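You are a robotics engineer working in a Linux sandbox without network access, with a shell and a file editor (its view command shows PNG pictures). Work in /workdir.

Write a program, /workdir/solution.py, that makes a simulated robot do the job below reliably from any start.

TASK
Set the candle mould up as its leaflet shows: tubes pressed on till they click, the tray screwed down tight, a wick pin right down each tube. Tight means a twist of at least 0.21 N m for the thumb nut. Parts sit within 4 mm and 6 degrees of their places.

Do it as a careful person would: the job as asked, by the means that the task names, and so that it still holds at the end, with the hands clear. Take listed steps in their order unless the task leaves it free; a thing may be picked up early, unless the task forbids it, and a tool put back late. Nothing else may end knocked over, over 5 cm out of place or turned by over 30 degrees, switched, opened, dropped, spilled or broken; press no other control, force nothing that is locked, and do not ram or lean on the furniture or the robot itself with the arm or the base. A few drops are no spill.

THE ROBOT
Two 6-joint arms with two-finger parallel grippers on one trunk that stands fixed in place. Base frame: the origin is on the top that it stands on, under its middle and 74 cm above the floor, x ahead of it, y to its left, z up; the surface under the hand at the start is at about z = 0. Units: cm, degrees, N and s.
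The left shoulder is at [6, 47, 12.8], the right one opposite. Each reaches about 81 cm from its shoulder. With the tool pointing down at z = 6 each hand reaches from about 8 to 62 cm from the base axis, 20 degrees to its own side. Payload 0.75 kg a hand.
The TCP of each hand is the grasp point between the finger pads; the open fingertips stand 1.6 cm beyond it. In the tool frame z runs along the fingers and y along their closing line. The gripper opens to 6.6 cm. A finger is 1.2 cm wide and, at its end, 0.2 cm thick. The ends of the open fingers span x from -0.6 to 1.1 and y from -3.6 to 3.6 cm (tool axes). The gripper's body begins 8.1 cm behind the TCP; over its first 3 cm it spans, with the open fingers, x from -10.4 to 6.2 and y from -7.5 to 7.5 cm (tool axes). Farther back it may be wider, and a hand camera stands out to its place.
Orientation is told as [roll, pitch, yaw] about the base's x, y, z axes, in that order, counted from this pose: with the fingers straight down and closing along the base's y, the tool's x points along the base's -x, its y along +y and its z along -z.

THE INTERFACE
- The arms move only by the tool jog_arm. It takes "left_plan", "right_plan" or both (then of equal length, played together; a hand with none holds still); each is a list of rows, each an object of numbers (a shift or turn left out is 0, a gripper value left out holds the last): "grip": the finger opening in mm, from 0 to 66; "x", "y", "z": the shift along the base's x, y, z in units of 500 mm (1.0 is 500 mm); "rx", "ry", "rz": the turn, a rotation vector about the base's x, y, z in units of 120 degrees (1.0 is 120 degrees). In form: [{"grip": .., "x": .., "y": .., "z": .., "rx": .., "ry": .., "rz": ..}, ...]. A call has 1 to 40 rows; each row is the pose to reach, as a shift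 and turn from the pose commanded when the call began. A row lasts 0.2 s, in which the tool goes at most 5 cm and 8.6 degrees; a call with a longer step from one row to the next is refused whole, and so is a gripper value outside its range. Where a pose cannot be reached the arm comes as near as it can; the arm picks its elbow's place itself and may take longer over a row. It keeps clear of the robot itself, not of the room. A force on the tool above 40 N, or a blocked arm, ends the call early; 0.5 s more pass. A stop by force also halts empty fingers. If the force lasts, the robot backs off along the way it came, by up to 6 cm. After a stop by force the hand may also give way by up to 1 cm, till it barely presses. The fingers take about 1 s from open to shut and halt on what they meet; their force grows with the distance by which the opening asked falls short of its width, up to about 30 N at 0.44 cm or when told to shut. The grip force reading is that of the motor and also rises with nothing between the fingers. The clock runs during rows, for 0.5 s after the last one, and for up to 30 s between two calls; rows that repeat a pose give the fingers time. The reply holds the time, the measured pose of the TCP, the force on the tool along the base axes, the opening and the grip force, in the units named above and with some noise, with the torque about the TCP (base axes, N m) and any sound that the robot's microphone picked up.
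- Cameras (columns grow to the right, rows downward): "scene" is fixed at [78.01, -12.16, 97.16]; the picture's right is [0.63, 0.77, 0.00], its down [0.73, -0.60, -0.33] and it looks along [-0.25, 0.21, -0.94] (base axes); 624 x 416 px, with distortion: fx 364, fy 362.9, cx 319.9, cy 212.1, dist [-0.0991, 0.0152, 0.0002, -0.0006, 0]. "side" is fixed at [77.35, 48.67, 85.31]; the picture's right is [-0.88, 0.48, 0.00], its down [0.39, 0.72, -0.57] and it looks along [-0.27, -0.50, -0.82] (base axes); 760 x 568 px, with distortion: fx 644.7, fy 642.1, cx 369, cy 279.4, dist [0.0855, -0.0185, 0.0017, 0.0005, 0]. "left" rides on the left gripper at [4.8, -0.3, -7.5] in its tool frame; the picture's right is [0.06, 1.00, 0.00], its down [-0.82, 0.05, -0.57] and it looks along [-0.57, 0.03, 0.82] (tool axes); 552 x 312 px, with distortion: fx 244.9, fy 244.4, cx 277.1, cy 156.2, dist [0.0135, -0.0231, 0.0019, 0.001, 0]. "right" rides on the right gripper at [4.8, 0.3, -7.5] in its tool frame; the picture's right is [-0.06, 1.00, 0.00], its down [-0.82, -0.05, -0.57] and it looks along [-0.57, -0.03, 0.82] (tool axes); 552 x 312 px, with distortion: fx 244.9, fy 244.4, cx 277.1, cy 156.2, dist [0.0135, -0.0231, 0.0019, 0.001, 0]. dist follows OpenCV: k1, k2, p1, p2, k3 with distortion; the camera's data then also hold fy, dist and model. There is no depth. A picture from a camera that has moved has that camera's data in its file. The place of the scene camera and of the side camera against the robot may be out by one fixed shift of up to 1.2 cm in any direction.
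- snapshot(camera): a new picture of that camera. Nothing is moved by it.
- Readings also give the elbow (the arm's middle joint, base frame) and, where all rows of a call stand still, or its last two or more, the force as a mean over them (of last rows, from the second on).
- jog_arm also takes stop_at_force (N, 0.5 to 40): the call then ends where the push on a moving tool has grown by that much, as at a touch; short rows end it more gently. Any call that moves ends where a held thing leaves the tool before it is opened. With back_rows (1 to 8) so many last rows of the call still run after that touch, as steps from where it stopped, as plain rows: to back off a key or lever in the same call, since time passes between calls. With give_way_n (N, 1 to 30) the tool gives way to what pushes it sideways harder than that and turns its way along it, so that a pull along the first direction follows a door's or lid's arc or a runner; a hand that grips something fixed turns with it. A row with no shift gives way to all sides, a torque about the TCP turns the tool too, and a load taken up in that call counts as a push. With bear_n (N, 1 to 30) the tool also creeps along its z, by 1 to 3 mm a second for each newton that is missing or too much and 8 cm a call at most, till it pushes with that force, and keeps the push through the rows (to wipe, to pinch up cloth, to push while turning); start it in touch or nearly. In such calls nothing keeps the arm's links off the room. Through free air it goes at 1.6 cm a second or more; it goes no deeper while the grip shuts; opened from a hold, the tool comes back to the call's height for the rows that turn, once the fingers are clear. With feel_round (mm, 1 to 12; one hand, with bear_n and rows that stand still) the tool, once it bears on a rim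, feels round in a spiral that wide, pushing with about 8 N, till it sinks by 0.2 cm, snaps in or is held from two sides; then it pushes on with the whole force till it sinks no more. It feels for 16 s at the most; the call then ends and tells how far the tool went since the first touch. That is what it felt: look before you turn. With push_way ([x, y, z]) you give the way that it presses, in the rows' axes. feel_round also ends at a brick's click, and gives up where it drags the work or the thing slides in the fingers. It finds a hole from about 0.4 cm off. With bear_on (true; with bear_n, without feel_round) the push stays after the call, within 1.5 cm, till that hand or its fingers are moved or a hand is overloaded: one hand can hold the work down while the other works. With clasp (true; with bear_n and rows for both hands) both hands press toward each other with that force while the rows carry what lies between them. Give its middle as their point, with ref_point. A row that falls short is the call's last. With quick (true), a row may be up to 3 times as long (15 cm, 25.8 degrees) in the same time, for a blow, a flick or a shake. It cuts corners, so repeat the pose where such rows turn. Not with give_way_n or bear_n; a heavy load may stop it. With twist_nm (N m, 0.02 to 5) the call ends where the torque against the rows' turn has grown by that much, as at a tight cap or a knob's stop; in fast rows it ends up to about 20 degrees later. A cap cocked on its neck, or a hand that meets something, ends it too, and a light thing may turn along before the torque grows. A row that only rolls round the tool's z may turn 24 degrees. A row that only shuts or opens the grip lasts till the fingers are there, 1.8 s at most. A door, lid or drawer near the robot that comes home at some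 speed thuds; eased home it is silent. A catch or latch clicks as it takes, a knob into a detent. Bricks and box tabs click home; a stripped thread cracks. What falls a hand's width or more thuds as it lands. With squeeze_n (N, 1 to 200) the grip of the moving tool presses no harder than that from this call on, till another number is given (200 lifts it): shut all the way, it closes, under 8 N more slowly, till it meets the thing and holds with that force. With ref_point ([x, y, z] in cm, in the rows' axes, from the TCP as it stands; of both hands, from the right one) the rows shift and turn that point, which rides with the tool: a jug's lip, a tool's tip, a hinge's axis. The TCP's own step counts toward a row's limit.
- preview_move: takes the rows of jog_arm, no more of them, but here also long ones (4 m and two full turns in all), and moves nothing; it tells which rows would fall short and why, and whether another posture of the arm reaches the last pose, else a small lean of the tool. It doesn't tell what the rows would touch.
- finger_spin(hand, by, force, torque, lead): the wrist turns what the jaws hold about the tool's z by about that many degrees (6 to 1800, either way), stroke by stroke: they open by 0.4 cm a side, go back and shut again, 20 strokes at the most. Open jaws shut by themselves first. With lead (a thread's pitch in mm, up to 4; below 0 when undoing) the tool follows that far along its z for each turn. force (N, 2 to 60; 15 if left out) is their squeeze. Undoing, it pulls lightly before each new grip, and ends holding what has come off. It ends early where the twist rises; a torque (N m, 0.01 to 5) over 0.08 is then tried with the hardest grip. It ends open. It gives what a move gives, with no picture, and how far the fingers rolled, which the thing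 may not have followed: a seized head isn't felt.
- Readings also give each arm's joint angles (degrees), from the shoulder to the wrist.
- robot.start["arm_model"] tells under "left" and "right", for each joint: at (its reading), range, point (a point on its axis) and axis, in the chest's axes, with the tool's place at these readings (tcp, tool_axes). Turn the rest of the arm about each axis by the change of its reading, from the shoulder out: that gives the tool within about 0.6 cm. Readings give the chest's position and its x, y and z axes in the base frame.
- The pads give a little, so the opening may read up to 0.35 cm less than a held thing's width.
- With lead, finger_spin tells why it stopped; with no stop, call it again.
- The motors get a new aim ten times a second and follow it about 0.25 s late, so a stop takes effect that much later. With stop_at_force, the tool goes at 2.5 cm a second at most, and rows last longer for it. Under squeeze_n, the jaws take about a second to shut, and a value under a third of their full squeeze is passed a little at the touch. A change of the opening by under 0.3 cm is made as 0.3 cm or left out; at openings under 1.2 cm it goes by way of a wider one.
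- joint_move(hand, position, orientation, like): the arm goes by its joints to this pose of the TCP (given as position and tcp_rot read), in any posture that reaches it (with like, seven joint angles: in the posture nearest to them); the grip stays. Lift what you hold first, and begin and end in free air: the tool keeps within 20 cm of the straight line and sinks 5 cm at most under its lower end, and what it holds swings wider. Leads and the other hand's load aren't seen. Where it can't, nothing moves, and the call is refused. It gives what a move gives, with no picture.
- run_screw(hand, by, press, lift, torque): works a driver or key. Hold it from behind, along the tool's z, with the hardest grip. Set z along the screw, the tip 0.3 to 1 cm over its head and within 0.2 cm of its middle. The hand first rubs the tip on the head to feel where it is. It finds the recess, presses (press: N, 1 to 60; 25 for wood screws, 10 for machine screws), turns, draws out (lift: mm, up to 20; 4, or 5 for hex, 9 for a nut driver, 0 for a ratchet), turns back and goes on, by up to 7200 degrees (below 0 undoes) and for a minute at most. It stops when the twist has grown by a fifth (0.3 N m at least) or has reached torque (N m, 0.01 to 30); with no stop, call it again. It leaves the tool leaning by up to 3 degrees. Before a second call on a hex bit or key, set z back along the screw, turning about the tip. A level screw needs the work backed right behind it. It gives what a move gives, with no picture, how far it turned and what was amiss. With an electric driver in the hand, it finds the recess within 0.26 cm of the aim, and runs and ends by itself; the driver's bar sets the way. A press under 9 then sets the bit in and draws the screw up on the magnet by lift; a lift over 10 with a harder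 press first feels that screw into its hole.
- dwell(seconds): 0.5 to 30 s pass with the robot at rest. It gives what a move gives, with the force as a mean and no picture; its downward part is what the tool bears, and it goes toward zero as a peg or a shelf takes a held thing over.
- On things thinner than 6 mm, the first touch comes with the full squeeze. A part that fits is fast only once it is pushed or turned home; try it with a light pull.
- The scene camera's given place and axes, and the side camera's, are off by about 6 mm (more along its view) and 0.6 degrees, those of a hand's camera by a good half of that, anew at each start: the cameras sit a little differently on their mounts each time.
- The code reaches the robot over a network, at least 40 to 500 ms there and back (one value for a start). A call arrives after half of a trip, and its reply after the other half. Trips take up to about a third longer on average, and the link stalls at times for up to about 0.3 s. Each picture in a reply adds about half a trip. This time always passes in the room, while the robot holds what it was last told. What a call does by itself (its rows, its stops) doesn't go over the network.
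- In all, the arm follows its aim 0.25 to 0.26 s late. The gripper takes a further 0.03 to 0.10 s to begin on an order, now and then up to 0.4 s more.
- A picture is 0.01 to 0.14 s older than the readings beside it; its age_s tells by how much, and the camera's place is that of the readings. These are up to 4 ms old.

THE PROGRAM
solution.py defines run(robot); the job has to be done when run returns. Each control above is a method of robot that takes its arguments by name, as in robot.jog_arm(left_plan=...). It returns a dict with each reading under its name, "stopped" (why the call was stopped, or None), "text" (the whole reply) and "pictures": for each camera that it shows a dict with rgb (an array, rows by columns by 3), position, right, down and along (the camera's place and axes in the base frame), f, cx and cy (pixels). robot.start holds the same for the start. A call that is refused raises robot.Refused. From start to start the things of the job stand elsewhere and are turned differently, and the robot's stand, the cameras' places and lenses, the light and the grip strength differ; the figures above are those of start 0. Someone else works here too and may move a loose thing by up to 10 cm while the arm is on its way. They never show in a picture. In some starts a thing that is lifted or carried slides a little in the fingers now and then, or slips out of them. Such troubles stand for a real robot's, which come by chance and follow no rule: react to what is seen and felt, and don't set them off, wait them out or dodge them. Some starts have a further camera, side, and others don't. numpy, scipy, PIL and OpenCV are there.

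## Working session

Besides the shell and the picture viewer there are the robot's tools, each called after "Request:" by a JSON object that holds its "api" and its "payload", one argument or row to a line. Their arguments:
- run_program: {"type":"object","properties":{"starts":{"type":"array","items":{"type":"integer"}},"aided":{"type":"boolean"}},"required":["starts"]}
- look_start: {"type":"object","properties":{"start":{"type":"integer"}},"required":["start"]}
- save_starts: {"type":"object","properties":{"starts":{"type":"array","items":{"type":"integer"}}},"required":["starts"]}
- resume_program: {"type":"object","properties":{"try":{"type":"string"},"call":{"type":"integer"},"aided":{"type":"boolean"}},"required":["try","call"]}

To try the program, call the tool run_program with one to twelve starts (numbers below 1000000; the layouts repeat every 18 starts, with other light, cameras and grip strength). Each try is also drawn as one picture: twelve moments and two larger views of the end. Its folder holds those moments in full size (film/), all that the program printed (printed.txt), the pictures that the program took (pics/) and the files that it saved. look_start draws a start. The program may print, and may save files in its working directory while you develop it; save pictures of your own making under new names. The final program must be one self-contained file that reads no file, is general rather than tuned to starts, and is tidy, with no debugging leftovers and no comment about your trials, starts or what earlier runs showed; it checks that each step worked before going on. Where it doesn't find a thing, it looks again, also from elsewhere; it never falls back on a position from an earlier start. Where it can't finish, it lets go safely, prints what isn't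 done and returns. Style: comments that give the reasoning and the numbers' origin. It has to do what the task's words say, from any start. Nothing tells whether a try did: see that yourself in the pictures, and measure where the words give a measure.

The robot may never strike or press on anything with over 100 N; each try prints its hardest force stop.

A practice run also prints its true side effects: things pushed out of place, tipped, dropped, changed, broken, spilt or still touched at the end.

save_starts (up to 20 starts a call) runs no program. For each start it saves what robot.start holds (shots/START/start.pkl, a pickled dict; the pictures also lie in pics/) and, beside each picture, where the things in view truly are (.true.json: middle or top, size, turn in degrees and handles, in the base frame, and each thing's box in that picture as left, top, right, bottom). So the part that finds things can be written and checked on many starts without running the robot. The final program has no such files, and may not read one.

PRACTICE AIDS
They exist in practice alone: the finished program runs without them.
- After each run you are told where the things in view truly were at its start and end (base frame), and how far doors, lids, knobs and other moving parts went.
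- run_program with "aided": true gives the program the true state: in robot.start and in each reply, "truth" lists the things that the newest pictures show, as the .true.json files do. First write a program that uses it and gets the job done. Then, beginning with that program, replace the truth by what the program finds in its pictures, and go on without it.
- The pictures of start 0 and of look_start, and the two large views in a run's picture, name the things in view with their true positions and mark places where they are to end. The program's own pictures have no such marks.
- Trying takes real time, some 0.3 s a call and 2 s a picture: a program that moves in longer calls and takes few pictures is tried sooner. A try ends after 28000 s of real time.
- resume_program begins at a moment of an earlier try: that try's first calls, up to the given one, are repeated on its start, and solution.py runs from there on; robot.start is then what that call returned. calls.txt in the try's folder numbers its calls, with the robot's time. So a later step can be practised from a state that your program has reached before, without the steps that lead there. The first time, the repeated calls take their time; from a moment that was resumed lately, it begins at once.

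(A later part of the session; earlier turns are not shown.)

```bash
cd /workdir; cat src/a_geom.py src/b_shapes.py
```

```text
"""Set the candle mould up: tubes, tray, thumb nuts, wick pins, in the leaflet's order."""
import collections
import copy
import itertools
import math

import cv2
import numpy as np
from scipy.linalg import block_diag
from scipy.spatial.distance import cdist
from scipy.spatial.transform import Rotation

# ---------------------------------------------------------------------------------------------
# Geometry. Lengths are in cm, angles in degrees, poses are 4x4 matrices. Small corrections are
# 6-vectors: a shift, then a rotation vector in radians.
# ---------------------------------------------------------------------------------------------
UP = np.array([0.0, 0.0, 1.0])
DEG = math.pi / 180


def rot_x(a):
    c, s = math.cos(a * DEG), math.sin(a * DEG)
    return np.array([[1, 0, 0], [0, c, -s], [0, s, c]])


def rot_y(a):
    c, s = math.cos(a * DEG), math.sin(a * DEG)
    return np.array([[c, 0, s], [0, 1, 0], [-s, 0, c]])


def rot_z(a):
    c, s = math.cos(a * DEG), math.sin(a * DEG)
    return np.array([[c, -s, 0], [s, c, 0], [0, 0, 1]])


def turn(vector):
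    return cv2.Rodrigues(np.array(vector, float))[0]


def turn_vector(rotation):
    return Rotation.from_matrix(rotation).as_rotvec()


def pose(rotation=None, place=(0, 0, 0)):
    m = np.eye(4)
    m[:3, 3] = place
    if rotation is not None:
        m[:3, :3] = rotation
    return m


def inverse(m):
    return pose(m[:3, :3].T, -m[:3, :3].T @ m[:3, 3])


def apply(m, points):
    return np.asarray(points, float) @ m[:3, :3].T + m[:3, 3]


def shifted(m, by):
    return pose(m[:3, :3], m[:3, 3] + by)


def nudge(v):
    return pose(turn(v[3:]), v[:3])


def norm(v):
    return float(np.linalg.norm(v))


def unit(v):
    return np.asarray(v, float) / max(norm(v), 1e-9)


def heading(v):
    return math.degrees(math.atan2(v[1], v[0]))


def wrap(a):
    return (a + 180) % 360 - 180


def angle_between(a, b):
    return math.degrees(math.acos(np.clip(unit(a) @ unit(b), -1, 1)))


def swing(a, b):
    """The smallest rotation that takes direction a to direction b."""
    return turn(unit(np.cross(a, b)) * angle_between(a, b) * DEG)


def blend(a, b, t):
    """The pose a fraction t of the straight way from a to b."""
    by = turn(turn_vector(b[:3, :3] @ a[:3, :3].T) * t)
    return pose(by @ a[:3, :3], a[:3, 3] + t * (b[:3, 3] - a[:3, 3]))


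def apart(a, b):
    """Distance and angle between two poses."""
    cosine = (np.trace(a[:3, :3].T @ b[:3, :3]) - 1) / 2
    return norm(a[:3, 3] - b[:3, 3]), math.degrees(math.acos(np.clip(cosine, -1, 1)))


def twists(m):
    """6x6: what a small correction in frame m does, as a shift and turn about the origin."""
    r = m[:3, :3]
    return np.block([[r, np.cross(m[:3, 3], r.T).T], [np.zeros((3, 3)), r]])


# ---------------------------------------------------------------------------------------------
# Kinematics. The lengths are those of robot.start["arm_model"] with all joints wound back to
# zero; the third of its seven joints has no travel and is left out.
# ---------------------------------------------------------------------------------------------
DOWN = np.diag([-1.0, 1.0, -1.0])  # the tool's axes at roll, pitch, yaw = 0
UPPER_ARM = np.array([5.955, 0.0, 30.0])
FOREARM, WRIST_TO_TCP = 30.0, 19.97
REAL_JOINTS = [0, 1, 3, 4, 5, 6]


def leaning(azimuth, tilt, roll=0):
    """Tool axes with the fingers `tilt` off straight down, toward `azimuth`. At roll 0 the
    camera is on the lower side and looks outward, at roll 180 it is on top and looks down."""
    return rot_z(azimuth) @ rot_y(-tilt) @ DOWN @ rot_z(roll)


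class Kinematics:
    def __init__(self, model, chest):
        self.shoulder = np.array(chest) + model["point"][1]
        self.sense = round(model["axis"][0][2])  # the left arm's rolling joints are mirrored
        self.limits = np.array(model["range"])[REAL_JOINTS]

    def links(self, q):
        """The tool's pose, the elbow, the wrist and the six joints' axes."""
        waist = rot_z(self.sense * q[0])
        upper = waist @ rot_y(q[1])
        fore = upper @ rot_y(q[2])
        rolled = fore @ rot_z(self.sense * q[3])
        tool = rolled @ rot_y(q[4]) @ rot_z(self.sense * q[5])
        elbow = self.shoulder + upper @ UPPER_ARM
        wrist = elbow + fore[:, 2] * FOREARM
        axes = (self.sense * UP, waist[:, 1], waist[:, 1], self.sense * fore[:, 2], rolled[:, 1],
                self.sense * tool[:, 2])
        return pose(tool, wrist + tool[:, 2] * WRIST_TO_TCP), elbow, wrist, axes

    def forward(self, q):
        return self.links(q)[0]

    def joint_twists(self, q):
        """6x6: the shift and turn about the origin for a radian of each joint."""
        _, elbow, wrist, axes = self.links(q)
        points = np.array([self.shoulder, self.shoulder, elbow, wrist, wrist, wrist])
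        return np.vstack([np.cross(points, axes).T, np.transpose(axes)])

    def joints(self, m):
        """The joints for a pose, limits aside, or None if it is too far. The elbow is always up
        and the wrist bent forward: so the answer is unique and no path crosses a singularity."""
        w = m[:3, 3] - m[:3, 2] * WRIST_TO_TCP - self.shoulder
        upper, crook = math.hypot(UPPER_ARM[0], UPPER_ARM[2]), heading(UPPER_ARM[::-2])
        cosine = (w @ w - upper ** 2 - FOREARM ** 2) / (2 * upper * FOREARM)
        if abs(cosine) > 1:
            return None
        bend = math.acos(cosine)
        rise = (math.atan2(math.hypot(w[0], w[1]), w[2])
                - math.atan2(FOREARM * math.sin(bend), upper + FOREARM * cosine))
        waist, shoulder, elbow = heading(w), rise / DEG - crook, bend / DEG + crook
        n = (rot_z(waist) @ rot_y(shoulder + elbow)).T @ m[:3, :3]
        pitch, s = math.acos(max(-1, min(1, n[2, 2]))) / DEG, self.sense
        return np.array([s * waist, shoulder, elbow, s * heading(n[:, 2]), pitch,
                         s * heading((-n[2, 0], n[2, 1]))])

    def leeway(self, q):
        """Degrees to the nearest joint limit, the stretched elbow (at 11) or the straight wrist."""
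        return min((q - self.limits[:, 0]).min(), (self.limits[:, 1] - q).min(), q[2] - 16, q[4] - 10)


# ---------------------------------------------------------------------------------------------
# Shapes: boxes and upright cylinders. They serve three ends: the edges that a picture should
# show, what hides them, and what the arms have to keep clear of.
# ---------------------------------------------------------------------------------------------
class Shape:
    STEP = 0.4  # between the points along an edge: 3 to 10 pixels in a hand camera

    def __init__(self, paint=None, spots=(), bore=0.0):
        self.paint, self.spots = paint, np.reshape(spots, (-1, 3))  # points that have that colour
        self.bore = bore  # the radius of the hole through its cylinder
        self.points, self.steps = np.zeros((0, 3)), np.zeros((0, 3))
        self.boxes, self.cylinders, self.outlined = [], [], []

    def _add(self, points, steps):
        self.points, self.steps = np.vstack([self.points, points]), np.vstack([self.steps, steps])

    def line(self, a, b, step=STEP):
        a, b = np.array(a, float), np.array(b, float)
        n = max(1, round(norm(b - a) / step))
        self._add(a + (np.arange(n)[:, None] + 0.5) / n * (b - a), np.tile((b - a) / n, (n, 1)))

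    def ring(self, x, y, z, radius):
        n = max(10, round(2 * math.pi * radius / 0.3))
        a = np.arange(n) * 2 * math.pi / n
        out = np.c_[np.cos(a), np.sin(a), 0 * a] * radius
        self._add(out + (x, y, z), np.cross(UP, out) * 2 * math.pi / n)

    def outline(self, x0, x1, y0, y1, z):
        corners = [(x0, y0, z), (x1, y0, z), (x1, y1, z), (x0, y1, z)]
        for a, b in zip(corners, corners[1:] + corners[:1]):
            self.line(a, b)

    def box(self, low, high, edges=True):
        self.boxes.append((np.array(low, float), np.array(high, float)))
        if edges:  # but not the lower ones, which shadows blur
            self.outline(low[0], high[0], low[1], high[1], high[2])
            for x, y in itertools.product((low[0], high[0]), (low[1], high[1])):
                self.line((x, y, low[2]), (x, y, high[2]))

    def cylinder(self, x, y, z0, z1, radius, top_radius=None, rims=(True, True)):
        top_radius = top_radius or radius
        self.cylinders.append((x, y, z0, z1, min(radius, top_radius)))
        self.outlined.append((x, y, z0, z1, radius, top_radius))
        for wanted, z, r in zip(rims, (z0, z1), (radius, top_radius)):
            if wanted:
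                self.ring(x, y, z, r)

    def edges(self, eye):
        """Points on the edges and the steps along them; a cylinder's outline follows the eye."""
        points, steps = [self.points], [self.steps]
        for x, y, z0, z1, r0, r1 in self.outlined:
            toward = math.atan2(eye[1] - y, eye[0] - x)
            aside = math.acos(r0 / max(r0, math.hypot(eye[0] - x, eye[1] - y)))
            n = max(2, round((z1 - z0) / 0.3))
            t = (np.arange(n) + 0.5) / n
            r = r0 + (r1 - r0) * t
            for a in (toward + aside, toward - aside):
                points.append(np.c_[x + r * math.cos(a), y + r * math.sin(a), z0 + (z1 - z0) * t])
                steps.append(np.tile(UP * (z1 - z0) / n, (n, 1)))
        return np.vstack(points), np.vstack(steps)

    def hides(self, points, eye, grow):
        """Which points lie behind the shape, grown by `grow`, as seen from the eye."""
        d = eye - points
        d[np.abs(d) < 1e-9] = 1e-9
        hidden = np.zeros(len(points), bool)
        for low, high in self.boxes:
            rim = np.maximum(grow, (low - high) / 4)
            a, b = (low - rim - points) / d, (high + rim - points) / d
            hidden |= np.minimum(a, b).max(1).clip(0) < np.maximum(a, b).min(1).clip(None, 1)
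        flat = (d[:, :2] ** 2).sum(1)
        for x, y, z0, z1, r in self.cylinders:
            o = points[:, :2] - (x, y)
            middle = -(o * d[:, :2]).sum(1) / flat
            half, free = (np.sqrt((middle ** 2 - ((o * o).sum(1) - radius ** 2) / flat).clip(0))
                          for radius in (r + grow, max(0, self.bore - grow) * (self.bore > 0)))
            a, b = (z0 - grow - points[:, 2]) / d[:, 2], (z1 + grow - points[:, 2]) / d[:, 2]
            enters = np.maximum(middle - half, np.minimum(a, b)).clip(0)
            leaves = np.minimum(middle + half, np.maximum(a, b)).clip(None, 1)
            hidden |= (enters < leaves) & ((enters < middle - free) | (leaves > middle + free))
        return hidden

    def distance(self, points):
        """From each point to the shape; below 0 inside."""
        best = np.full(len(points), np.inf)
        gaps = [np.abs(points - (low + high) / 2) - (high - low) / 2 for low, high in self.boxes]
        gaps += [np.c_[np.hypot(points[:, 0] - x, points[:, 1] - y) - r,
                       np.abs(points[:, 2] - (z0 + z1) / 2) - (z1 - z0) / 2]
                 for x, y, z0, z1, r in self.cylinders]
        for gap in gaps:
            outside = np.sqrt((gap.clip(0) ** 2).sum(1))
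            best = np.minimum(best, outside + gap.max(1).clip(None, 0))
        return best

    def balls(self):
        """The shape as rows of x, y, z, radius, for when it is carried."""
        rows = [np.c_[self.points[::3], np.full(len(self.points[::3]), 0.05)]]
        for x, y, z0, z1, r in self.cylinders:
            rows += [[x, y, z, r] for z in np.arange(z0 + r, z1 - r, max(r, 0.8))]
        return np.vstack(rows)

    def bounds(self):
        """The middle and radius of a ball that holds the shape."""
        ends = [c for box in self.boxes for c in box]
        for x, y, z0, z1, r in self.cylinders:
            ends += [(x - r, y - r, z0), (x + r, y + r, z1)]
        low, high = np.min(ends or self.points, 0), np.max(ends or self.points, 0)
        return (low + high) / 2, norm(high - low) / 2


# The parts' sizes, measured by fitting these shapes to close pictures from the hand cameras.
# Long parts lie along their x; z is up and starts at the underside, but at a tube's middle.
PLATE_TOP, PLUG_TOP, POST_TOP, STUD_TOP = 1.4, 2.5, 11.0, 13.1
POST_X, STUD_RADIUS = 13.1, 0.39
THREAD_TOP, THREAD_END, PITCH = 12.2, 11.4, 0.125  # for a nut's underside; above, the stud is plain
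SEATS = ((-7.86, "slim"), (-2.83, "stout"), (2.83, "stout"), (7.86, "slim"))
TUBE_RADIUS = {"slim": 1.4, "stout": 2.05}
TUBE_LENGTH, TUBE_WALL, TUBE_TOP = 9.5, 0.22, 11.15  # the top, once it has clicked home
TRAY_FLOOR, TRAY_WALL, TRAY_HEIGHT, TRAY_WIDTH = 0.12, 0.2, 1.6, 5.4
NUT_RADIUS, NUT_HEIGHT = 1.5, 1.6
PIN_LENGTH, PIN_HEAD, PIN_HEAD_RADIUS = 11.9, 2.1, 0.64
BOARD_TOP, PEG_TOP, BLOCK_TOP = 0.9, 2.5, 5.4
PEGS = ((4.5, -4.5, "stout"), (-4.5, 4.5, "stout"), (4.5, 4.5, "slim"), (-4.5, -4.5, "slim"))
PIN_HOLES = [(x, 4.5) for x in (-6.6, -2.2, 2.2, 6.6)]
LEAFLET_LEAN, LEAFLET_WIDTH, LEAFLET_HEIGHT = 30.0, 42.2, 30.9


def grid(xs, ys, zs):
    return np.array(list(itertools.product(xs, ys, zs)), float)


def around(radius, zs):
    return np.array([rot_z(a + 97 * z) @ (radius, 0, z) for z in zs for a in range(0, 360, 45)])


def foot_shape():
    s = Shape("green", grid(np.linspace(-13, 13, 9), (-2.7, 2.7), [PLATE_TOP]))
    s.box((-14.5, -3.5, 0), (14.5, 3.5, PLATE_TOP))
    for x in (-POST_X, POST_X):
        s.cylinder(x, 0, PLATE_TOP, POST_TOP, 0.7)
        s.cylinder(x, 0, POST_TOP, STUD_TOP, STUD_RADIUS, rims=(False, True))
    for x, kind in SEATS:
        s.cylinder(x, 0, PLATE_TOP, PLUG_TOP, TUBE_RADIUS[kind] - 0.3, TUBE_RADIUS[kind] - 0.42)
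    return s


def tube_shape(kind):
    s = Shape("steel", around(TUBE_RADIUS[kind], np.linspace(-4, 4, 6)), TUBE_RADIUS[kind] - TUBE_WALL)
    s.cylinder(0, 0, -TUBE_LENGTH / 2, TUBE_LENGTH / 2, TUBE_RADIUS[kind])
    for z in (-TUBE_LENGTH / 2, TUBE_LENGTH / 2):
        s.ring(0, 0, z, s.bore)
    return s


def tray_shape():
    s, w = Shape("copper", grid(np.linspace(-14, 14, 12), (-1.9, 1.9), [TRAY_FLOOR])), TRAY_WIDTH / 2
    s.box((-14.6, -w, 0), (14.6, w, TRAY_FLOOR), edges=False)
    s.outline(-14.6, 14.6, -w, w, TRAY_FLOOR / 2)
    s.outline(-10.03, 10.03, 0.04 - w, w - 0.04, TRAY_HEIGHT)
    for side in (-1, 1):
        s.box((-10.07, side * (w - 0.06) - 0.06, 0), (10.07, side * (w - 0.06) + 0.06, TRAY_HEIGHT), False)
        s.box((side * 10.01 - 0.06, -w, 0), (side * 10.01 + 0.06, w, TRAY_HEIGHT), False)
        s.ring(side * POST_X, 0, TRAY_FLOOR, 0.48)
        for x, kind in SEATS:
            y, radius = (1.19, 0.6) if kind == "stout" else (0.81, 0.3)
            s.ring(x, side * y, TRAY_FLOOR, radius)
    for x, _ in SEATS:
        s.ring(x, 0, TRAY_FLOOR, 0.2)
    return s


def nut_shape():
    s = Shape("brass", np.r_[around(0.95, (-NUT_HEIGHT / 2, NUT_HEIGHT / 2)), around(NUT_RADIUS, [0])], 0.4)
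    s.cylinder(0, 0, -NUT_HEIGHT / 2, NUT_HEIGHT / 2, NUT_RADIUS)
    for z in (-NUT_HEIGHT / 2, NUT_HEIGHT / 2):
        s.ring(0, 0, z, s.bore)
    return s


def pin_shape():
    s = Shape("black", around(PIN_HEAD_RADIUS, (PIN_LENGTH - 0.6, PIN_LENGTH - 1.5)))
    s.cylinder(0, 0, 0, PIN_LENGTH - PIN_HEAD, 0.15, rims=(False, False))
    s.cylinder(0, 0, PIN_LENGTH - PIN_HEAD, PIN_LENGTH, PIN_HEAD_RADIUS)
    return s


def tube_board_shape():
    s = Shape("slate", grid((-7.5, -2, 2, 7.5), (-7.5, -2, 2, 7.5), [BOARD_TOP]))
    s.box((-8.5, -8.5, 0), (8.5, 8.5, BOARD_TOP))
    for x, y, kind in PEGS:
        s.cylinder(x, y, BOARD_TOP, PEG_TOP, TUBE_RADIUS[kind] - 0.4)
    return s


def pin_board_shape():
    s = Shape("slate", grid((-8, -3, 3, 8), (-7, -4, -1, 2, 7), [BOARD_TOP]))
    s.box((-9, -8, 0), (9, 8, BOARD_TOP))
    s.box((-8.4, 3, BOARD_TOP), (8.4, 6, BLOCK_TOP))
    return s


def leaflet_shape():
    """The sheet in its own x-z plane, its lower edge on x; the prop lies behind it, at +y."""
    s, w = Shape("paper", grid(np.linspace(-20, 20, 7), [0], np.linspace(1.5, 30, 5))), LEAFLET_WIDTH / 2
    s.box((-w, 0, 0), (w, 0.01, LEAFLET_HEIGHT), edges=False)
    corners = [(-w, 0, 0.65), (w, 0, 0.65), (w, 0, LEAFLET_HEIGHT), (-w, 0, LEAFLET_HEIGHT)]
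    for a, b in zip(corners, corners[1:] + corners[:1]):
        s.line(a, b, step=1)
    return s


OPEN = 6.6
# The hand as balls (x, y, z, radius) in the tool's frame, from the sizes given for the gripper
# and from side views of it. A finger's y counts outward from its gripping face.
FINGER_BALLS = np.array(
    [(x, 0.15, 1.45, 0.15) for x in (-0.05, 0.4, 0.8)]
    + [(x, 0.3, 0.6, 0.3) for x in (-0.2, 0.3, 0.85)]
    + [(-0.4, 0.6, -0.6, 0.55), (0.9, 0.6, -0.6, 0.55), (-0.7, 1, -2, 0.85), (1, 1, -2, 0.85),
       (-0.9, 1.45, -3.7, 1.2), (1.4, 1.45, -3.7, 1.2), (-1.2, 1.9, -5.8, 1.6), (1.5, 1.9, -5.8, 1.6)])
BODY_BALLS = np.array(
    [(x, y, -9.1, 1.4) for x in (-1, 1) for y in np.linspace(-6.4, 6.4, 7)]  # the rail
    + [(x, y, z, 1.8) for x, z in ((-8.9, -11.1), (-6.8, -12.1)) for y in (-1.1, 1.1)]  # housing
    + [(4.8, 0, -8.9, 1.5), (-4, 0, -13, 1.6)]  # the camera; the housing's bracket
    + [(-0.5, 0, -12.5, 3.3), (0, 0, -16, 3.4), (0, 0, -20, 3.8)])  # motor and wrist


def hand_balls(opening):
    finger = FINGER_BALLS + (0, opening / 2, 0, 0)
    return np.vstack([finger, finger * (1, -1, 1, 1), BODY_BALLS])


def fingers_shape():
    """The edges of the open fingers that their own camera sees: tip, inner and outer outline."""
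    s = Shape()
    for side in (-1, 1):
        for a, b in (((0.85, 0.01, 1.61), (0.2, 0, 1.6)), ((-0.2, 0.02, 1.37), (-2.05, 0.54, -3.68)),
                     ((0.92, 0.3, 1.35), (1.72, 2.06, -2.67))):
            s.line(*(np.array([a, b]) + (0, OPEN / 2, 0)) * (1, side, 1), step=0.15)
    return s


def finger_outlines(opening):
    """Corners of the convex pieces that each finger covers in its own hand's picture."""
    tip = [(0.9, 0, 1.6), (-0.14, 0, 1.55), (0.9, 0.25, 1.55), (1.85, 2.3, -3.2), (-2.6, 0.55, -5.7)]
    body = [(2.25, 0.9, -3.6), (2.25, 8, -3.6), (-2.6, 0.55, -5.7), (-2.6, 8, -5.7)]
    return [(np.array(piece) + (0, opening / 2, 0)) * (1, side, 1) for side in (-1, 1) for piece in (tip, body)]
```

```bash
cd /workdir; cat src/c_vision.py
```

```text
# ---------------------------------------------------------------------------------------------
# What is known, and how well. The arms, the cameras and the things form a tree of frames, and
# one Kalman filter holds the doubt about all of them. So a picture of a known thing corrects
# the arm that took it, and the place of a held part against its seat is known far better than
# either of them is in the base frame.
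# ---------------------------------------------------------------------------------------------
def doubt(shift, angle):
    """Six standard deviations from cm and degrees, each one number or three."""
    return np.r_[np.broadcast_to(shift, 3), np.broadcast_to(angle, 3) * DEG]


class Belief:
    def __init__(self):
        self.cov, self.members = np.zeros((0, 0)), []

    def enrol(self, member, doubts):
        self.members.append(member)
        self.cov = block_diag(self.cov, np.diag(np.square(doubts)))
        return slice(len(self.cov) - len(doubts), len(self.cov))

    def correct(self, delta):
        for member in self.members:
            member.correct(delta[member.span])

    def learn(self, rows, miss, doubts):
        """Take in a measurement: these rows times the unknowns should change by `miss`."""
        reach = self.cov @ rows.T
        gain = reach @ np.linalg.inv(rows @ reach + np.diag(np.square(doubts)))
        self.correct(gain @ miss)
        self.cov = self.cov - gain @ reach.T

    def save(self):
        return self.cov.copy(), [member.state for member in self.members]

    def restore(self, saved):
        self.cov = saved[0].copy()
        for member, state in zip(self.members, saved[1]):
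            member.state = state


class Frame:
    """A pose that rides with its parent; `state` is the pose in the parent's frame."""

    def __init__(self, belief, state, doubts, parent=None):
        self.belief, self.state, self.parent = belief, state, parent
        self.span = belief.enrol(self, doubts)

    @property
    def pose(self):
        return self.parent.pose @ self.state if self.parent else self.state

    @property
    def place(self):
        return self.pose[:3, 3]

    def correct(self, delta):
        self.state = self.state @ nudge(delta)

    def since(self, state):
        """The correction that leads from an earlier state to the present one."""
        by = inverse(state) @ self.state
        return np.r_[by[:3, 3], turn_vector(by[:3, :3])]

    def jacobian(self):
        """The shift and turn about the origin for a unit of each of the filter's unknowns."""
        j = self.parent.jacobian() if self.parent else np.zeros((6, len(self.belief.cov)))
        j[:, self.span] += twists(self.pose)
        return j

    def shifts(self, at, against=None):
        """The same for a point that rides with this frame, as seen from another frame."""
        return twists(pose(place=-at))[:3] @ (self.jacobian() - (against.jacobian() if against else 0))

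    def loosen(self, doubts, axes=np.eye(3), pivot=None):
        """Add doubt, given along these axes and about this point, since the frame may have moved."""
        spread = twists(inverse(self.pose) @ pose(axes, self.place if pivot is None else pivot)) * doubts
        self.belief.cov[self.span, self.span] += spread @ spread.T

    def relabel(self, by):
        """Swap its axes for others, in which it looks the same."""
        cov, change = self.belief.cov, twists(inverse(by))
        cov[self.span] = change @ cov[self.span]
        cov[:, self.span] = cov[:, self.span] @ change.T
        self.state = self.state @ by

    def put(self, m, doubts, parent=None, axes=np.eye(3)):
        """Start afresh from this pose in the base frame."""
        self.parent, self.state = parent, inverse(parent.pose) @ m if parent else m
        self.belief.cov[self.span, :] = self.belief.cov[:, self.span] = 0
        self.loosen(doubts, axes)


class Thing(Frame):
    def __init__(self, belief, name, shape, kind=None):
        super().__init__(belief, np.eye(4), np.zeros(6))
        self.name, self.shape, self.kind, self.found = name, shape, kind, False
        self.middle, self.radius = shape.bounds()

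    def put(self, m, doubts, parent=None, axes=np.eye(3)):
        super().put(m, doubts, parent, axes)
        self.found = True

    def lose(self):
        """It keeps its last place, as a hint where to look."""
        self.put(self.pose, np.zeros(6))
        self.found = False


# ---------------------------------------------------------------------------------------------
# Pictures, and the fitting of shapes' edges to them.
# ---------------------------------------------------------------------------------------------
def given_pose(picture):
    """A camera's pose as its picture tells it: x is the picture's right, y its down."""
    axes = np.transpose([picture["right"], picture["down"], picture["along"]])
    return pose(Rotation.from_matrix(axes).as_matrix(), picture["position"])


# Colours as log(red/green), log(blue/green) and log(green), each less that of the table's wood in
# the same picture, which takes out the light and the cast. They run from shade to glare.
PAINTS = {
    "wood": [(0.0, 0.0, -0.4), (0.0, 0.01, 0.1)],
    "slate": [(-0.3, 0.39, -0.8), (-0.3, 0.42, -0.3)],
    "green": [(-0.35, 0.2, -0.85), (-0.37, 0.25, -0.4)],
    "paper": [(-0.16, 0.28, -0.3), (-0.17, 0.32, 0.25)],
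    "steel": [(-0.06, 0.12, -0.7), (-0.13, 0.23, -0.3), (-0.19, 0.33, 0.15), (-0.25, 0.42, 0.5)],
    "copper": [(0.36, -0.22, -0.9), (0.29, -0.14, -0.3), (0.22, -0.12, 0.05), (0.06, 0.0, 0.25)],
    "brass": [(0.13, -0.48, -0.9), (0.06, -0.32, -0.2), (-0.04, -0.24, 0.2), (-0.2, -0.05, 0.42)],
    "black": [(-0.16, 0.3, -1.9), (-0.16, 0.3, -0.85)]}


class View:
    WAYS = 8  # edge directions that are told apart

    def __init__(self, picture, camera):
        self.camera, self.pose, self.rgb = camera, camera.pose, np.asarray(picture["rgb"])
        self.smooth = cv2.GaussianBlur(self.rgb.astype(np.float32), (0, 0), 0.7)
        self.size = np.array(self.rgb.shape[1::-1])
        self.focal = np.array([picture["f"], picture.get("fy", picture["f"])], float)
        self.centre = np.array([picture["cx"], picture["cy"]], float)
        self.lens = np.array(picture.get("dist", np.zeros(5)), float)
        self.covered = np.zeros(self.rgb.shape[:2], np.uint8)  # by the camera's own fingers
        self.blind, self.explained = self.covered.copy(), self.covered.copy()
        self.hiders, self.balls = [], np.zeros((0, 4))  # things as they stood; the arms
        self._gaps, self._nearness, self._paints = {}, {}, {}

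    @property
    def eye(self):
        return self.pose[:3, 3]

    def project(self, points):
        """Pixels of points in the base frame; far outside the picture, the lens model is cut off."""
        c = (np.asarray(points, float) - self.eye) @ self.pose[:3, :3]
        x, y = np.moveaxis((c[..., :2] / c[..., 2:].clip(0.01)).clip(-1.5, 1.5), -1, 0)
        k1, k2, p1, p2, k3 = self.lens
        r = x * x + y * y
        bend = 1 + r.clip(0, 2) * (k1 + r.clip(0, 2) * (k2 + r.clip(0, 2) * k3))
        return self.centre + self.focal * np.stack(
            [x * bend + 2 * p1 * x * y + p2 * (r + 2 * x * x),
             y * bend + 2 * p2 * x * y + p1 * (r + 2 * y * y)], -1)

    def shows(self, points, but=None, hiders=True):
        """Which points are in the picture and not behind a finger, an arm or a thing."""
        uv = self.project(points)
        ok = ((uv > 4) & (uv < self.size - 5)).all(1) & ((points - self.eye) @ self.pose[:3, 2] > 2)
        ok[ok] = self.covered[uv[ok, 1].astype(int), uv[ok, 0].astype(int)] == 0
        if len(self.balls) and ok.any():
            rays, out = points[ok] - self.eye, self.balls[:, :3] - self.eye
            far = np.linalg.norm(rays, axis=1, keepdims=True)
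            along = rays / far @ out.T
            inside = self.balls[:, 3] ** 2 - (out * out).sum(1) + along ** 2
            ok[ok] = ~((inside > 0) & (along > 0) & (along - np.sqrt(inside.clip(0)) < far)).any(1)
        for thing, back in self.hiders if hiders else ():
            if thing is not but and ok.any():
                ok[ok] = ~thing.shape.hides(apply(back, points[ok]), apply(back, self.eye), 0.03)
        return ok

    def way(self, normals):
        angle = np.arctan2(normals[..., 1], normals[..., 0])
        return np.round(angle * self.WAYS / math.pi).astype(int) % self.WAYS

    def likeness(self, paint):
        """For each pixel, how like that paint it is: 1 on its line of colours."""
        if None not in self._paints:
            log = np.log(self.smooth + 8)
            colours = np.dstack([log[..., 0] - log[..., 1], log[..., 2] - log[..., 1], log[..., 1]])
            some = colours[::4, ::4].reshape(-1, 3)
            usual = (0.27, -0.5, 5.1)  # bare wood under middling light
            wood = some[(np.abs(some - usual) < (0.16, 0.17, 0.5)).all(1)]
            self._paints[None] = (colours - np.float32(np.median(wood, 0) if len(wood) > 200 else usual))
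        if paint not in self._paints:
            scale, best = np.float32((0.06, 0.07, 0.18)), np.inf
            line = np.float32(PAINTS[paint]) / scale
            for a, b in zip(line, line[1:]):
                off = self._paints[None] / scale - a
                off -= (off @ (b - a) / ((b - a) @ (b - a))).clip(0, 1)[..., None] * (b - a)
                best = np.minimum(best, np.einsum("ijk,ijk->ij", off, off))
            self._paints[paint] = np.exp(-best / 2)
        return self._paints[paint]

    def painted(self, paint, uv):
        """The odds, 0 to 1, that these pixels have that paint and not that of what lies under."""
        if (paint,) not in self._paints:
            odds = self.likeness(paint) / (0.03 + sum(map(self.likeness, {paint, "wood", "slate"})))
            odds[[0, -1]] = odds[:, [0, -1]] = 0
            self._paints[paint,] = odds
        u, v = np.moveaxis((uv + 0.5).astype(np.int32).clip(0, self.size - 1), -1, 0)
        return self._paints[paint,][v, u] * (self.blind[v, u] == 0)

    def relief(self, paint):
        """The picture in which edges are sought, as logarithms, so that shade doesn't weaken
        them. Steel has bright streaks that mimic an outline, so there hue counts far more."""
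        shiny = paint == "steel"
        if shiny not in self._paints:
            log = np.log(self.smooth + 25)
            grey = log.mean(2, keepdims=True)
            self._paints[shiny] = 0.25 * grey + 2.5 * (log - grey) if shiny else log
        return self._paints[shiny]

    def gaps(self, paint):
        """For each edge direction, the distance from each pixel to an edge that runs so."""
        shiny = paint == "steel"
        if shiny not in self._gaps:
            dx, dy = (cv2.Sobel(self.relief(paint), cv2.CV_32F, *d, scale=1 / 8) for d in ((1, 0), (0, 1)))
            xx, yy, xy = (dx * dx).sum(2), (dy * dy).sum(2), (dx * dy).sum(2)
            angle = np.arctan2(2 * xy, xx - yy) / 2
            strength = 1000 * np.sqrt(np.hypot(xx - yy, 2 * xy))  # per mille a pixel
            grain = float(np.clip(2.2 * np.median(strength), 20, 40))
            strength *= 1 - 0.7 * cv2.erode((2 * self.likeness("wood")).clip(0, 1), np.ones((5, 5)))
            edges = cv2.Canny((strength * np.cos(angle)).astype(np.int16),
                              (strength * np.sin(angle)).astype(np.int16),
                              grain, 2 * grain, L2gradient=True) > 0
            edges &= self.explained == 0
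            gaps, half = [], self.WAYS / 2
            for k in range(self.WAYS):
                off = np.abs((angle * self.WAYS / math.pi - k + half) % self.WAYS - half)
                gaps.append(cv2.distanceTransform((~(edges & (off < 0.9))).astype(np.uint8), cv2.DIST_L2, 3))
            self._gaps[shiny] = np.minimum(gaps, 50)
        return self._gaps[shiny]

    def leftovers(self):
        """This view without the arms, and without the edges of things that are already found."""
        rest = copy.copy(self)
        rest.blind, rest.explained, rest._gaps, rest._nearness = self.covered.copy(), 0 * self.covered, {}, {}
        depths = (self.balls[:, :3] - self.eye) @ self.pose[:3, 2]
        for uv, ball, depth in zip(self.project(self.balls[:, :3]), self.balls, depths):
            if depth > 5:
                cv2.circle(rest.blind, uv.astype(int).tolist(), int(self.focal[0] * ball[3] / depth), 1, -1)
        for thing, _ in self.hiders:
            trace = Trace(self, thing)
            half = trace.normals[:, ::-1] * (1, -1) * trace.lengths[:, None] / 2
            strokes = np.round(np.stack([trace.uv - half, trace.uv + half], 1)).astype(np.int32)
            cv2.polylines(rest.explained, list(strokes), False, 1, 2)
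            if thing.name == "leaflet":  # it shows pictures of the very parts
                sheet = apply(thing.pose, grid(*np.linspace(*thing.shape.boxes[0], 16).T))
                sheet = sheet[(sheet - self.eye) @ self.pose[:3, 2] > 1]
                if len(sheet):
                    cv2.fillPoly(rest.blind, [cv2.convexHull(self.project(sheet).astype(np.int32))], 1)
        rest.explained |= rest.blind
        return rest

    def nearness(self, paint, blur, ways, uv):
        """About 1 on an edge of that direction and 0 on average, so clutter doesn't attract."""
        key = paint == "steel", blur
        if key not in self._nearness:
            near = np.exp(-0.5 * (self.gaps(paint) / blur) ** 2)
            wide = (int(6 * blur) + 9,) * 2
            near = np.array([n - 0.7 * cv2.blur(n, wide) for n in near])
            near[:, [0, -1]] = near[:, :, [0, -1]] = 0  # for what lies outside the picture
            self._nearness[key] = near.ravel()
        u = (uv[..., 0] + 0.5).astype(np.int32).clip(0, self.size[0] - 1)
        v = (uv[..., 1] + 0.5).astype(np.int32).clip(0, self.size[1] - 1)
        return self._nearness[key][(ways * self.size[1] + v) * self.size[0] + u]

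    def crossings(self, paint, uv, normals):
        """Offsets and contrasts of the four clearest edges within 5 pixels along each normal.
        These are taken from the plain picture, as logarithms would draw them to the dark side."""
        steps = np.arange(-6, 6.1, 0.5)
        profile = 0
        for aside in (-1, 0, 1):
            at = (uv + aside * normals[:, ::-1] * (1, -1))[:, None] + steps[:, None] * normals[:, None]
            profile = profile + cv2.remap(self.smooth, at.astype(np.float32), None, cv2.INTER_CUBIC,
                                          borderMode=cv2.BORDER_REPLICATE) / 3
        light = cv2.blur(profile, (9, 1))[:, 1:-1].clip(0) + 25
        change = profile[:, 2:] - profile[:, :-2]
        if paint == "steel":
            change = 2 * change - 1.4 * light * (change / light).mean(2, keepdims=True)
        slope, light = np.linalg.norm(change, axis=2), light.mean(2)[:, 1:-1]
        a, b, c = slope[:, :-2], slope[:, 1:-1], slope[:, 2:]
        peak = (b > a) & (b >= c)
        offsets = steps[2:-2] + peak * 0.25 * (a - c) / (a - 2 * b + c).clip(None, -1e-6)
        contrast = peak * b / light
        best = np.argsort(-contrast, 1)[:, :4]
        return np.take_along_axis(offsets, best, 1), np.take_along_axis(contrast, best, 1)


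class Trace:
    """The edges of a thing that a view should show, and how they move with the thing."""

    def __init__(self, view, thing, anywhere=None):
        m = thing.pose if anywhere is None else anywhere
        eye = apply(inverse(m), view.eye)
        points, steps = thing.shape.edges(eye)
        ok = ~thing.shape.hides(points, eye, -0.02)
        if anywhere is None:
            ok[ok] = view.shows(apply(m, points[ok]), but=thing)
        self.points = apply(m, points[ok])
        self.uv = view.project(self.points)
        along = 20 * (view.project(apply(m, points[ok] + steps[ok] / 20)) - self.uv)
        self.lengths = np.linalg.norm(along, axis=1).clip(1e-6)
        self.normals = along[:, ::-1] * (1, -1) / self.lengths[:, None]
        self.weights = np.minimum(self.lengths / 3, 1)  # points under 3 pixels apart tell the same
        self.thing, self.view, self.weight, self.pose = thing, view, self.weights.sum(), m

    def spots(self):
        """Points on the thing that should have its colour, and points round it that shouldn't."""
        shape, back = self.thing.shape, inverse(self.pose)
        eye = apply(back, self.view.eye)
        points, steps = (p[::len(self.points) // 40 + 1] for p in shape.edges(eye))
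        aside = np.cross(steps, points - eye)
        off = 0.2 + 1.5 * norm(eye) / self.view.focal[0]  # beyond the blur of the outline
        aside *= off / np.linalg.norm(aside, axis=1, keepdims=True).clip(1e-9)
        halo = np.vstack([points + aside, points - aside])
        halo = halo[~shape.hides(2 * halo - eye, eye, off / 2)]
        return apply(self.pose, shape.spots[~shape.hides(shape.spots, eye, -0.05)]), apply(self.pose, halo)

    def colour(self):
        """How well the thing's colour fills its outline and ends there, 0 to 1."""
        inside, outside = (self.view.painted(self.thing.shape.paint, self.view.project(
            spots[self.view.shows(spots, but=self.thing)])) for spots in self.spots())
        return max(0.0, (inside.sum() + 0.3) / (len(inside) + 1) - outside.sum() / (len(outside) + 1))

    def motion(self):
        """N x 2 x 6: pixels for a shift and turn about the origin."""
        by_shift = np.stack([(self.view.project(self.points + e) - self.uv) * 100
                             for e in np.eye(3) / 100], -1)
        return np.concatenate([by_shift, np.cross(self.points[:, None], by_shift)], -1)

    def support(self):
        """The share of the edges that the picture has within a pixel; chance gives about 0.15."""
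        if self.weight < 3:
            return 0.0
        at = self.view.way(self.normals), *np.round(self.uv.T[::-1]).astype(int)
        there = self.view.gaps(self.thing.shape.paint)[at]
        return float(self.weights @ (there < 1.2) / self.weight)


def gather(view, things):
    view.pose = view.camera.pose
    view.hiders = [(thing, inverse(thing.pose)) for thing, _ in view.hiders]
    traces = [t for t in (Trace(view, thing) for thing in things) if t.weight >= 6]
    camera = view.camera.jacobian()
    return traces, np.vstack([t.thing.jacobian() - camera for t in traces] or [camera[:0]])


def search(belief, view, things, within):
    """Draw guesses from the doubt and anneal them onto the edges, so that the fit that follows
    starts within a pixel or two. Tells by how many pixels the edges were moved."""
    traces, jacobian = gather(view, things)
    if not traces:
        return 0.0
    values, vectors = np.linalg.eigh(jacobian @ belief.cov @ jacobian.T)
    values = values.clip(1e-12)
    root = vectors * np.sqrt(values)
    moves = np.concatenate([t.motion() @ root[6 * k:6 * k + 6] for k, t in enumerate(traces)])
    uv, normals, weights = (np.concatenate([getattr(t, name) for t in traces])
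                            for name in ("uv", "normals", "weights"))
    total, thin = weights.sum(), slice(None, None, len(uv) // 300 + 1)
    moves, uv, normals, weights = moves[thin], uv[thin], normals[thin], weights[thin] / weights[thin].sum()
    across = np.einsum("ni,nik->nk", normals * np.sqrt(weights)[:, None], moves)
    _, pixels, modes = np.linalg.svd(across, full_matrices=False)
    pixels, modes = pixels[pixels > 0.3][:8], modes[pixels > 0.3][:8]
    if not len(pixels) or pixels[0] < 0.8:
        return 0.0
    most = within * view.focal[0] / norm(traces[0].points.mean(0) - view.eye)
    pixels, modes = np.minimum(pixels, most), modes * np.minimum(1, most / pixels)[:, None]
    moves = (moves @ modes.T).reshape(-1, len(modes)).T.astype(np.float32)
    ways, gain = view.way(normals), min(60.0, 0.7 * total)
    random = np.random.default_rng(len(uv))
    guesses = random.standard_normal((1600 if pixels[0] > 3 else 400, len(modes))) * 1.3
    guesses[0] = 0
    for blur in [b for b in (5, 2.5, 2.5) if b < pixels[0]] + [1.2, 1.2]:
        at = uv.astype(np.float32) + (guesses.astype(np.float32) @ moves).reshape(len(guesses), -1, 2)
        score = gain * view.nearness(traces[0].thing.shape.paint, blur, ways, at) @ weights - (guesses ** 2).sum(1) / 2
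        best = guesses[np.argsort(-score)[:25]]
        scatter = random.standard_normal((500, len(modes))) * np.minimum(0.5, 0.5 * blur / pixels)
        guesses = np.vstack([best, np.tile(best, (20, 1)) + scatter])
    belief.correct(belief.cov @ jacobian.T @ (vectors / np.sqrt(values)) @ modes.T @ best[0])
    return norm(best[0] * pixels)


def refine(belief, view, things, before):
    """One step of the iterated filter from `before`, the state that the doubt is about. Each
    edge point picks among the picture's edges by contrast and nearness, ever more strictly."""
    traces, jacobian = gather(view, things)
    if not traces:
        return belief.cov
    so_far = np.zeros(len(belief.cov))
    for member, state in zip(belief.members, before):
        so_far[member.span] = member.since(state)
    rows = [np.einsum("ni,nik->nk", t.normals, t.motion()) for t in traces]
    found = [view.crossings(t.thing.shape.paint, t.uv, t.normals) for t in traces]
    reach = belief.cov @ jacobian.T
    spread, now = jacobian @ reach, jacobian @ so_far
    # A shape's sizes and the edges' own bias make all points of a thing err together.
    common = block_diag(*[(lambda s: s @ s.T)(twists(pose(place=t.points.mean(0))) * doubt(
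        0.008 + 0.0005 * norm(t.points.mean(0) - view.eye), 0.06)) for t in traces])
    step = np.zeros(len(jacobian))
    for strict in (2.0, 1.5, 1.2, 1.0, 0.8, 0.8):
        blocks, pulls = [], []
        for k, (trace, row, (offsets, contrast)) in enumerate(zip(traces, rows, found)):
            miss = offsets - (row @ step[6 * k:6 * k + 6])[:, None]
            liking = contrast.clip(0, 0.2) * np.exp(-0.5 * (miss / strict) ** 2)
            pick = np.arange(len(miss)), liking.argmax(1)
            weight = (trace.weights * liking[pick] ** 2 / (liking[pick] + 0.04) / (liking.sum(1) + 1e-9)
                      / (1 + (miss[pick] / strict) ** 2) / 0.6 ** 2)
            blocks.append(row.T @ (row * weight[:, None]))
            pulls.append(row.T @ (weight * offsets[pick]))
        information = block_diag(*blocks)
        damping = np.linalg.inv(np.eye(len(step)) + information @ (spread + common))
        pull = damping @ (np.concatenate(pulls) + information @ now)
        step = (spread + common) @ pull - now
    belief.correct(reach @ pull - so_far)
    cov = belief.cov - reach @ damping @ information @ reach.T
    return (cov + cov.T) / 2


def fit(belief, view, things, least=0.3, within=4.0):
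    """Correct the belief by these things' edges. Tells each thing's support, None for one that
    is out of sight. A thing with less than `least` isn't where it was thought to be, and
    is left out. It is looked for about `within` cm at most."""
    before, verdict = belief.save(), dict.fromkeys(things)
    while things:
        if search(belief, view, things, within) > 12:  # so far, the edges' motion isn't linear
            search(belief, view, things, within)
        refine(belief, view, things, before[1])
        cov = refine(belief, view, things, before[1])
        seen = {t.thing: t.support() for t in gather(view, things)[0]}
        verdict.update(seen)
        if seen and min(seen.values()) >= least:
            belief.cov = cov
            break
        belief.restore(before)
        things = [thing for thing in seen if thing is not min(seen, key=seen.get)]
    gather(view, [])
    return verdict
```

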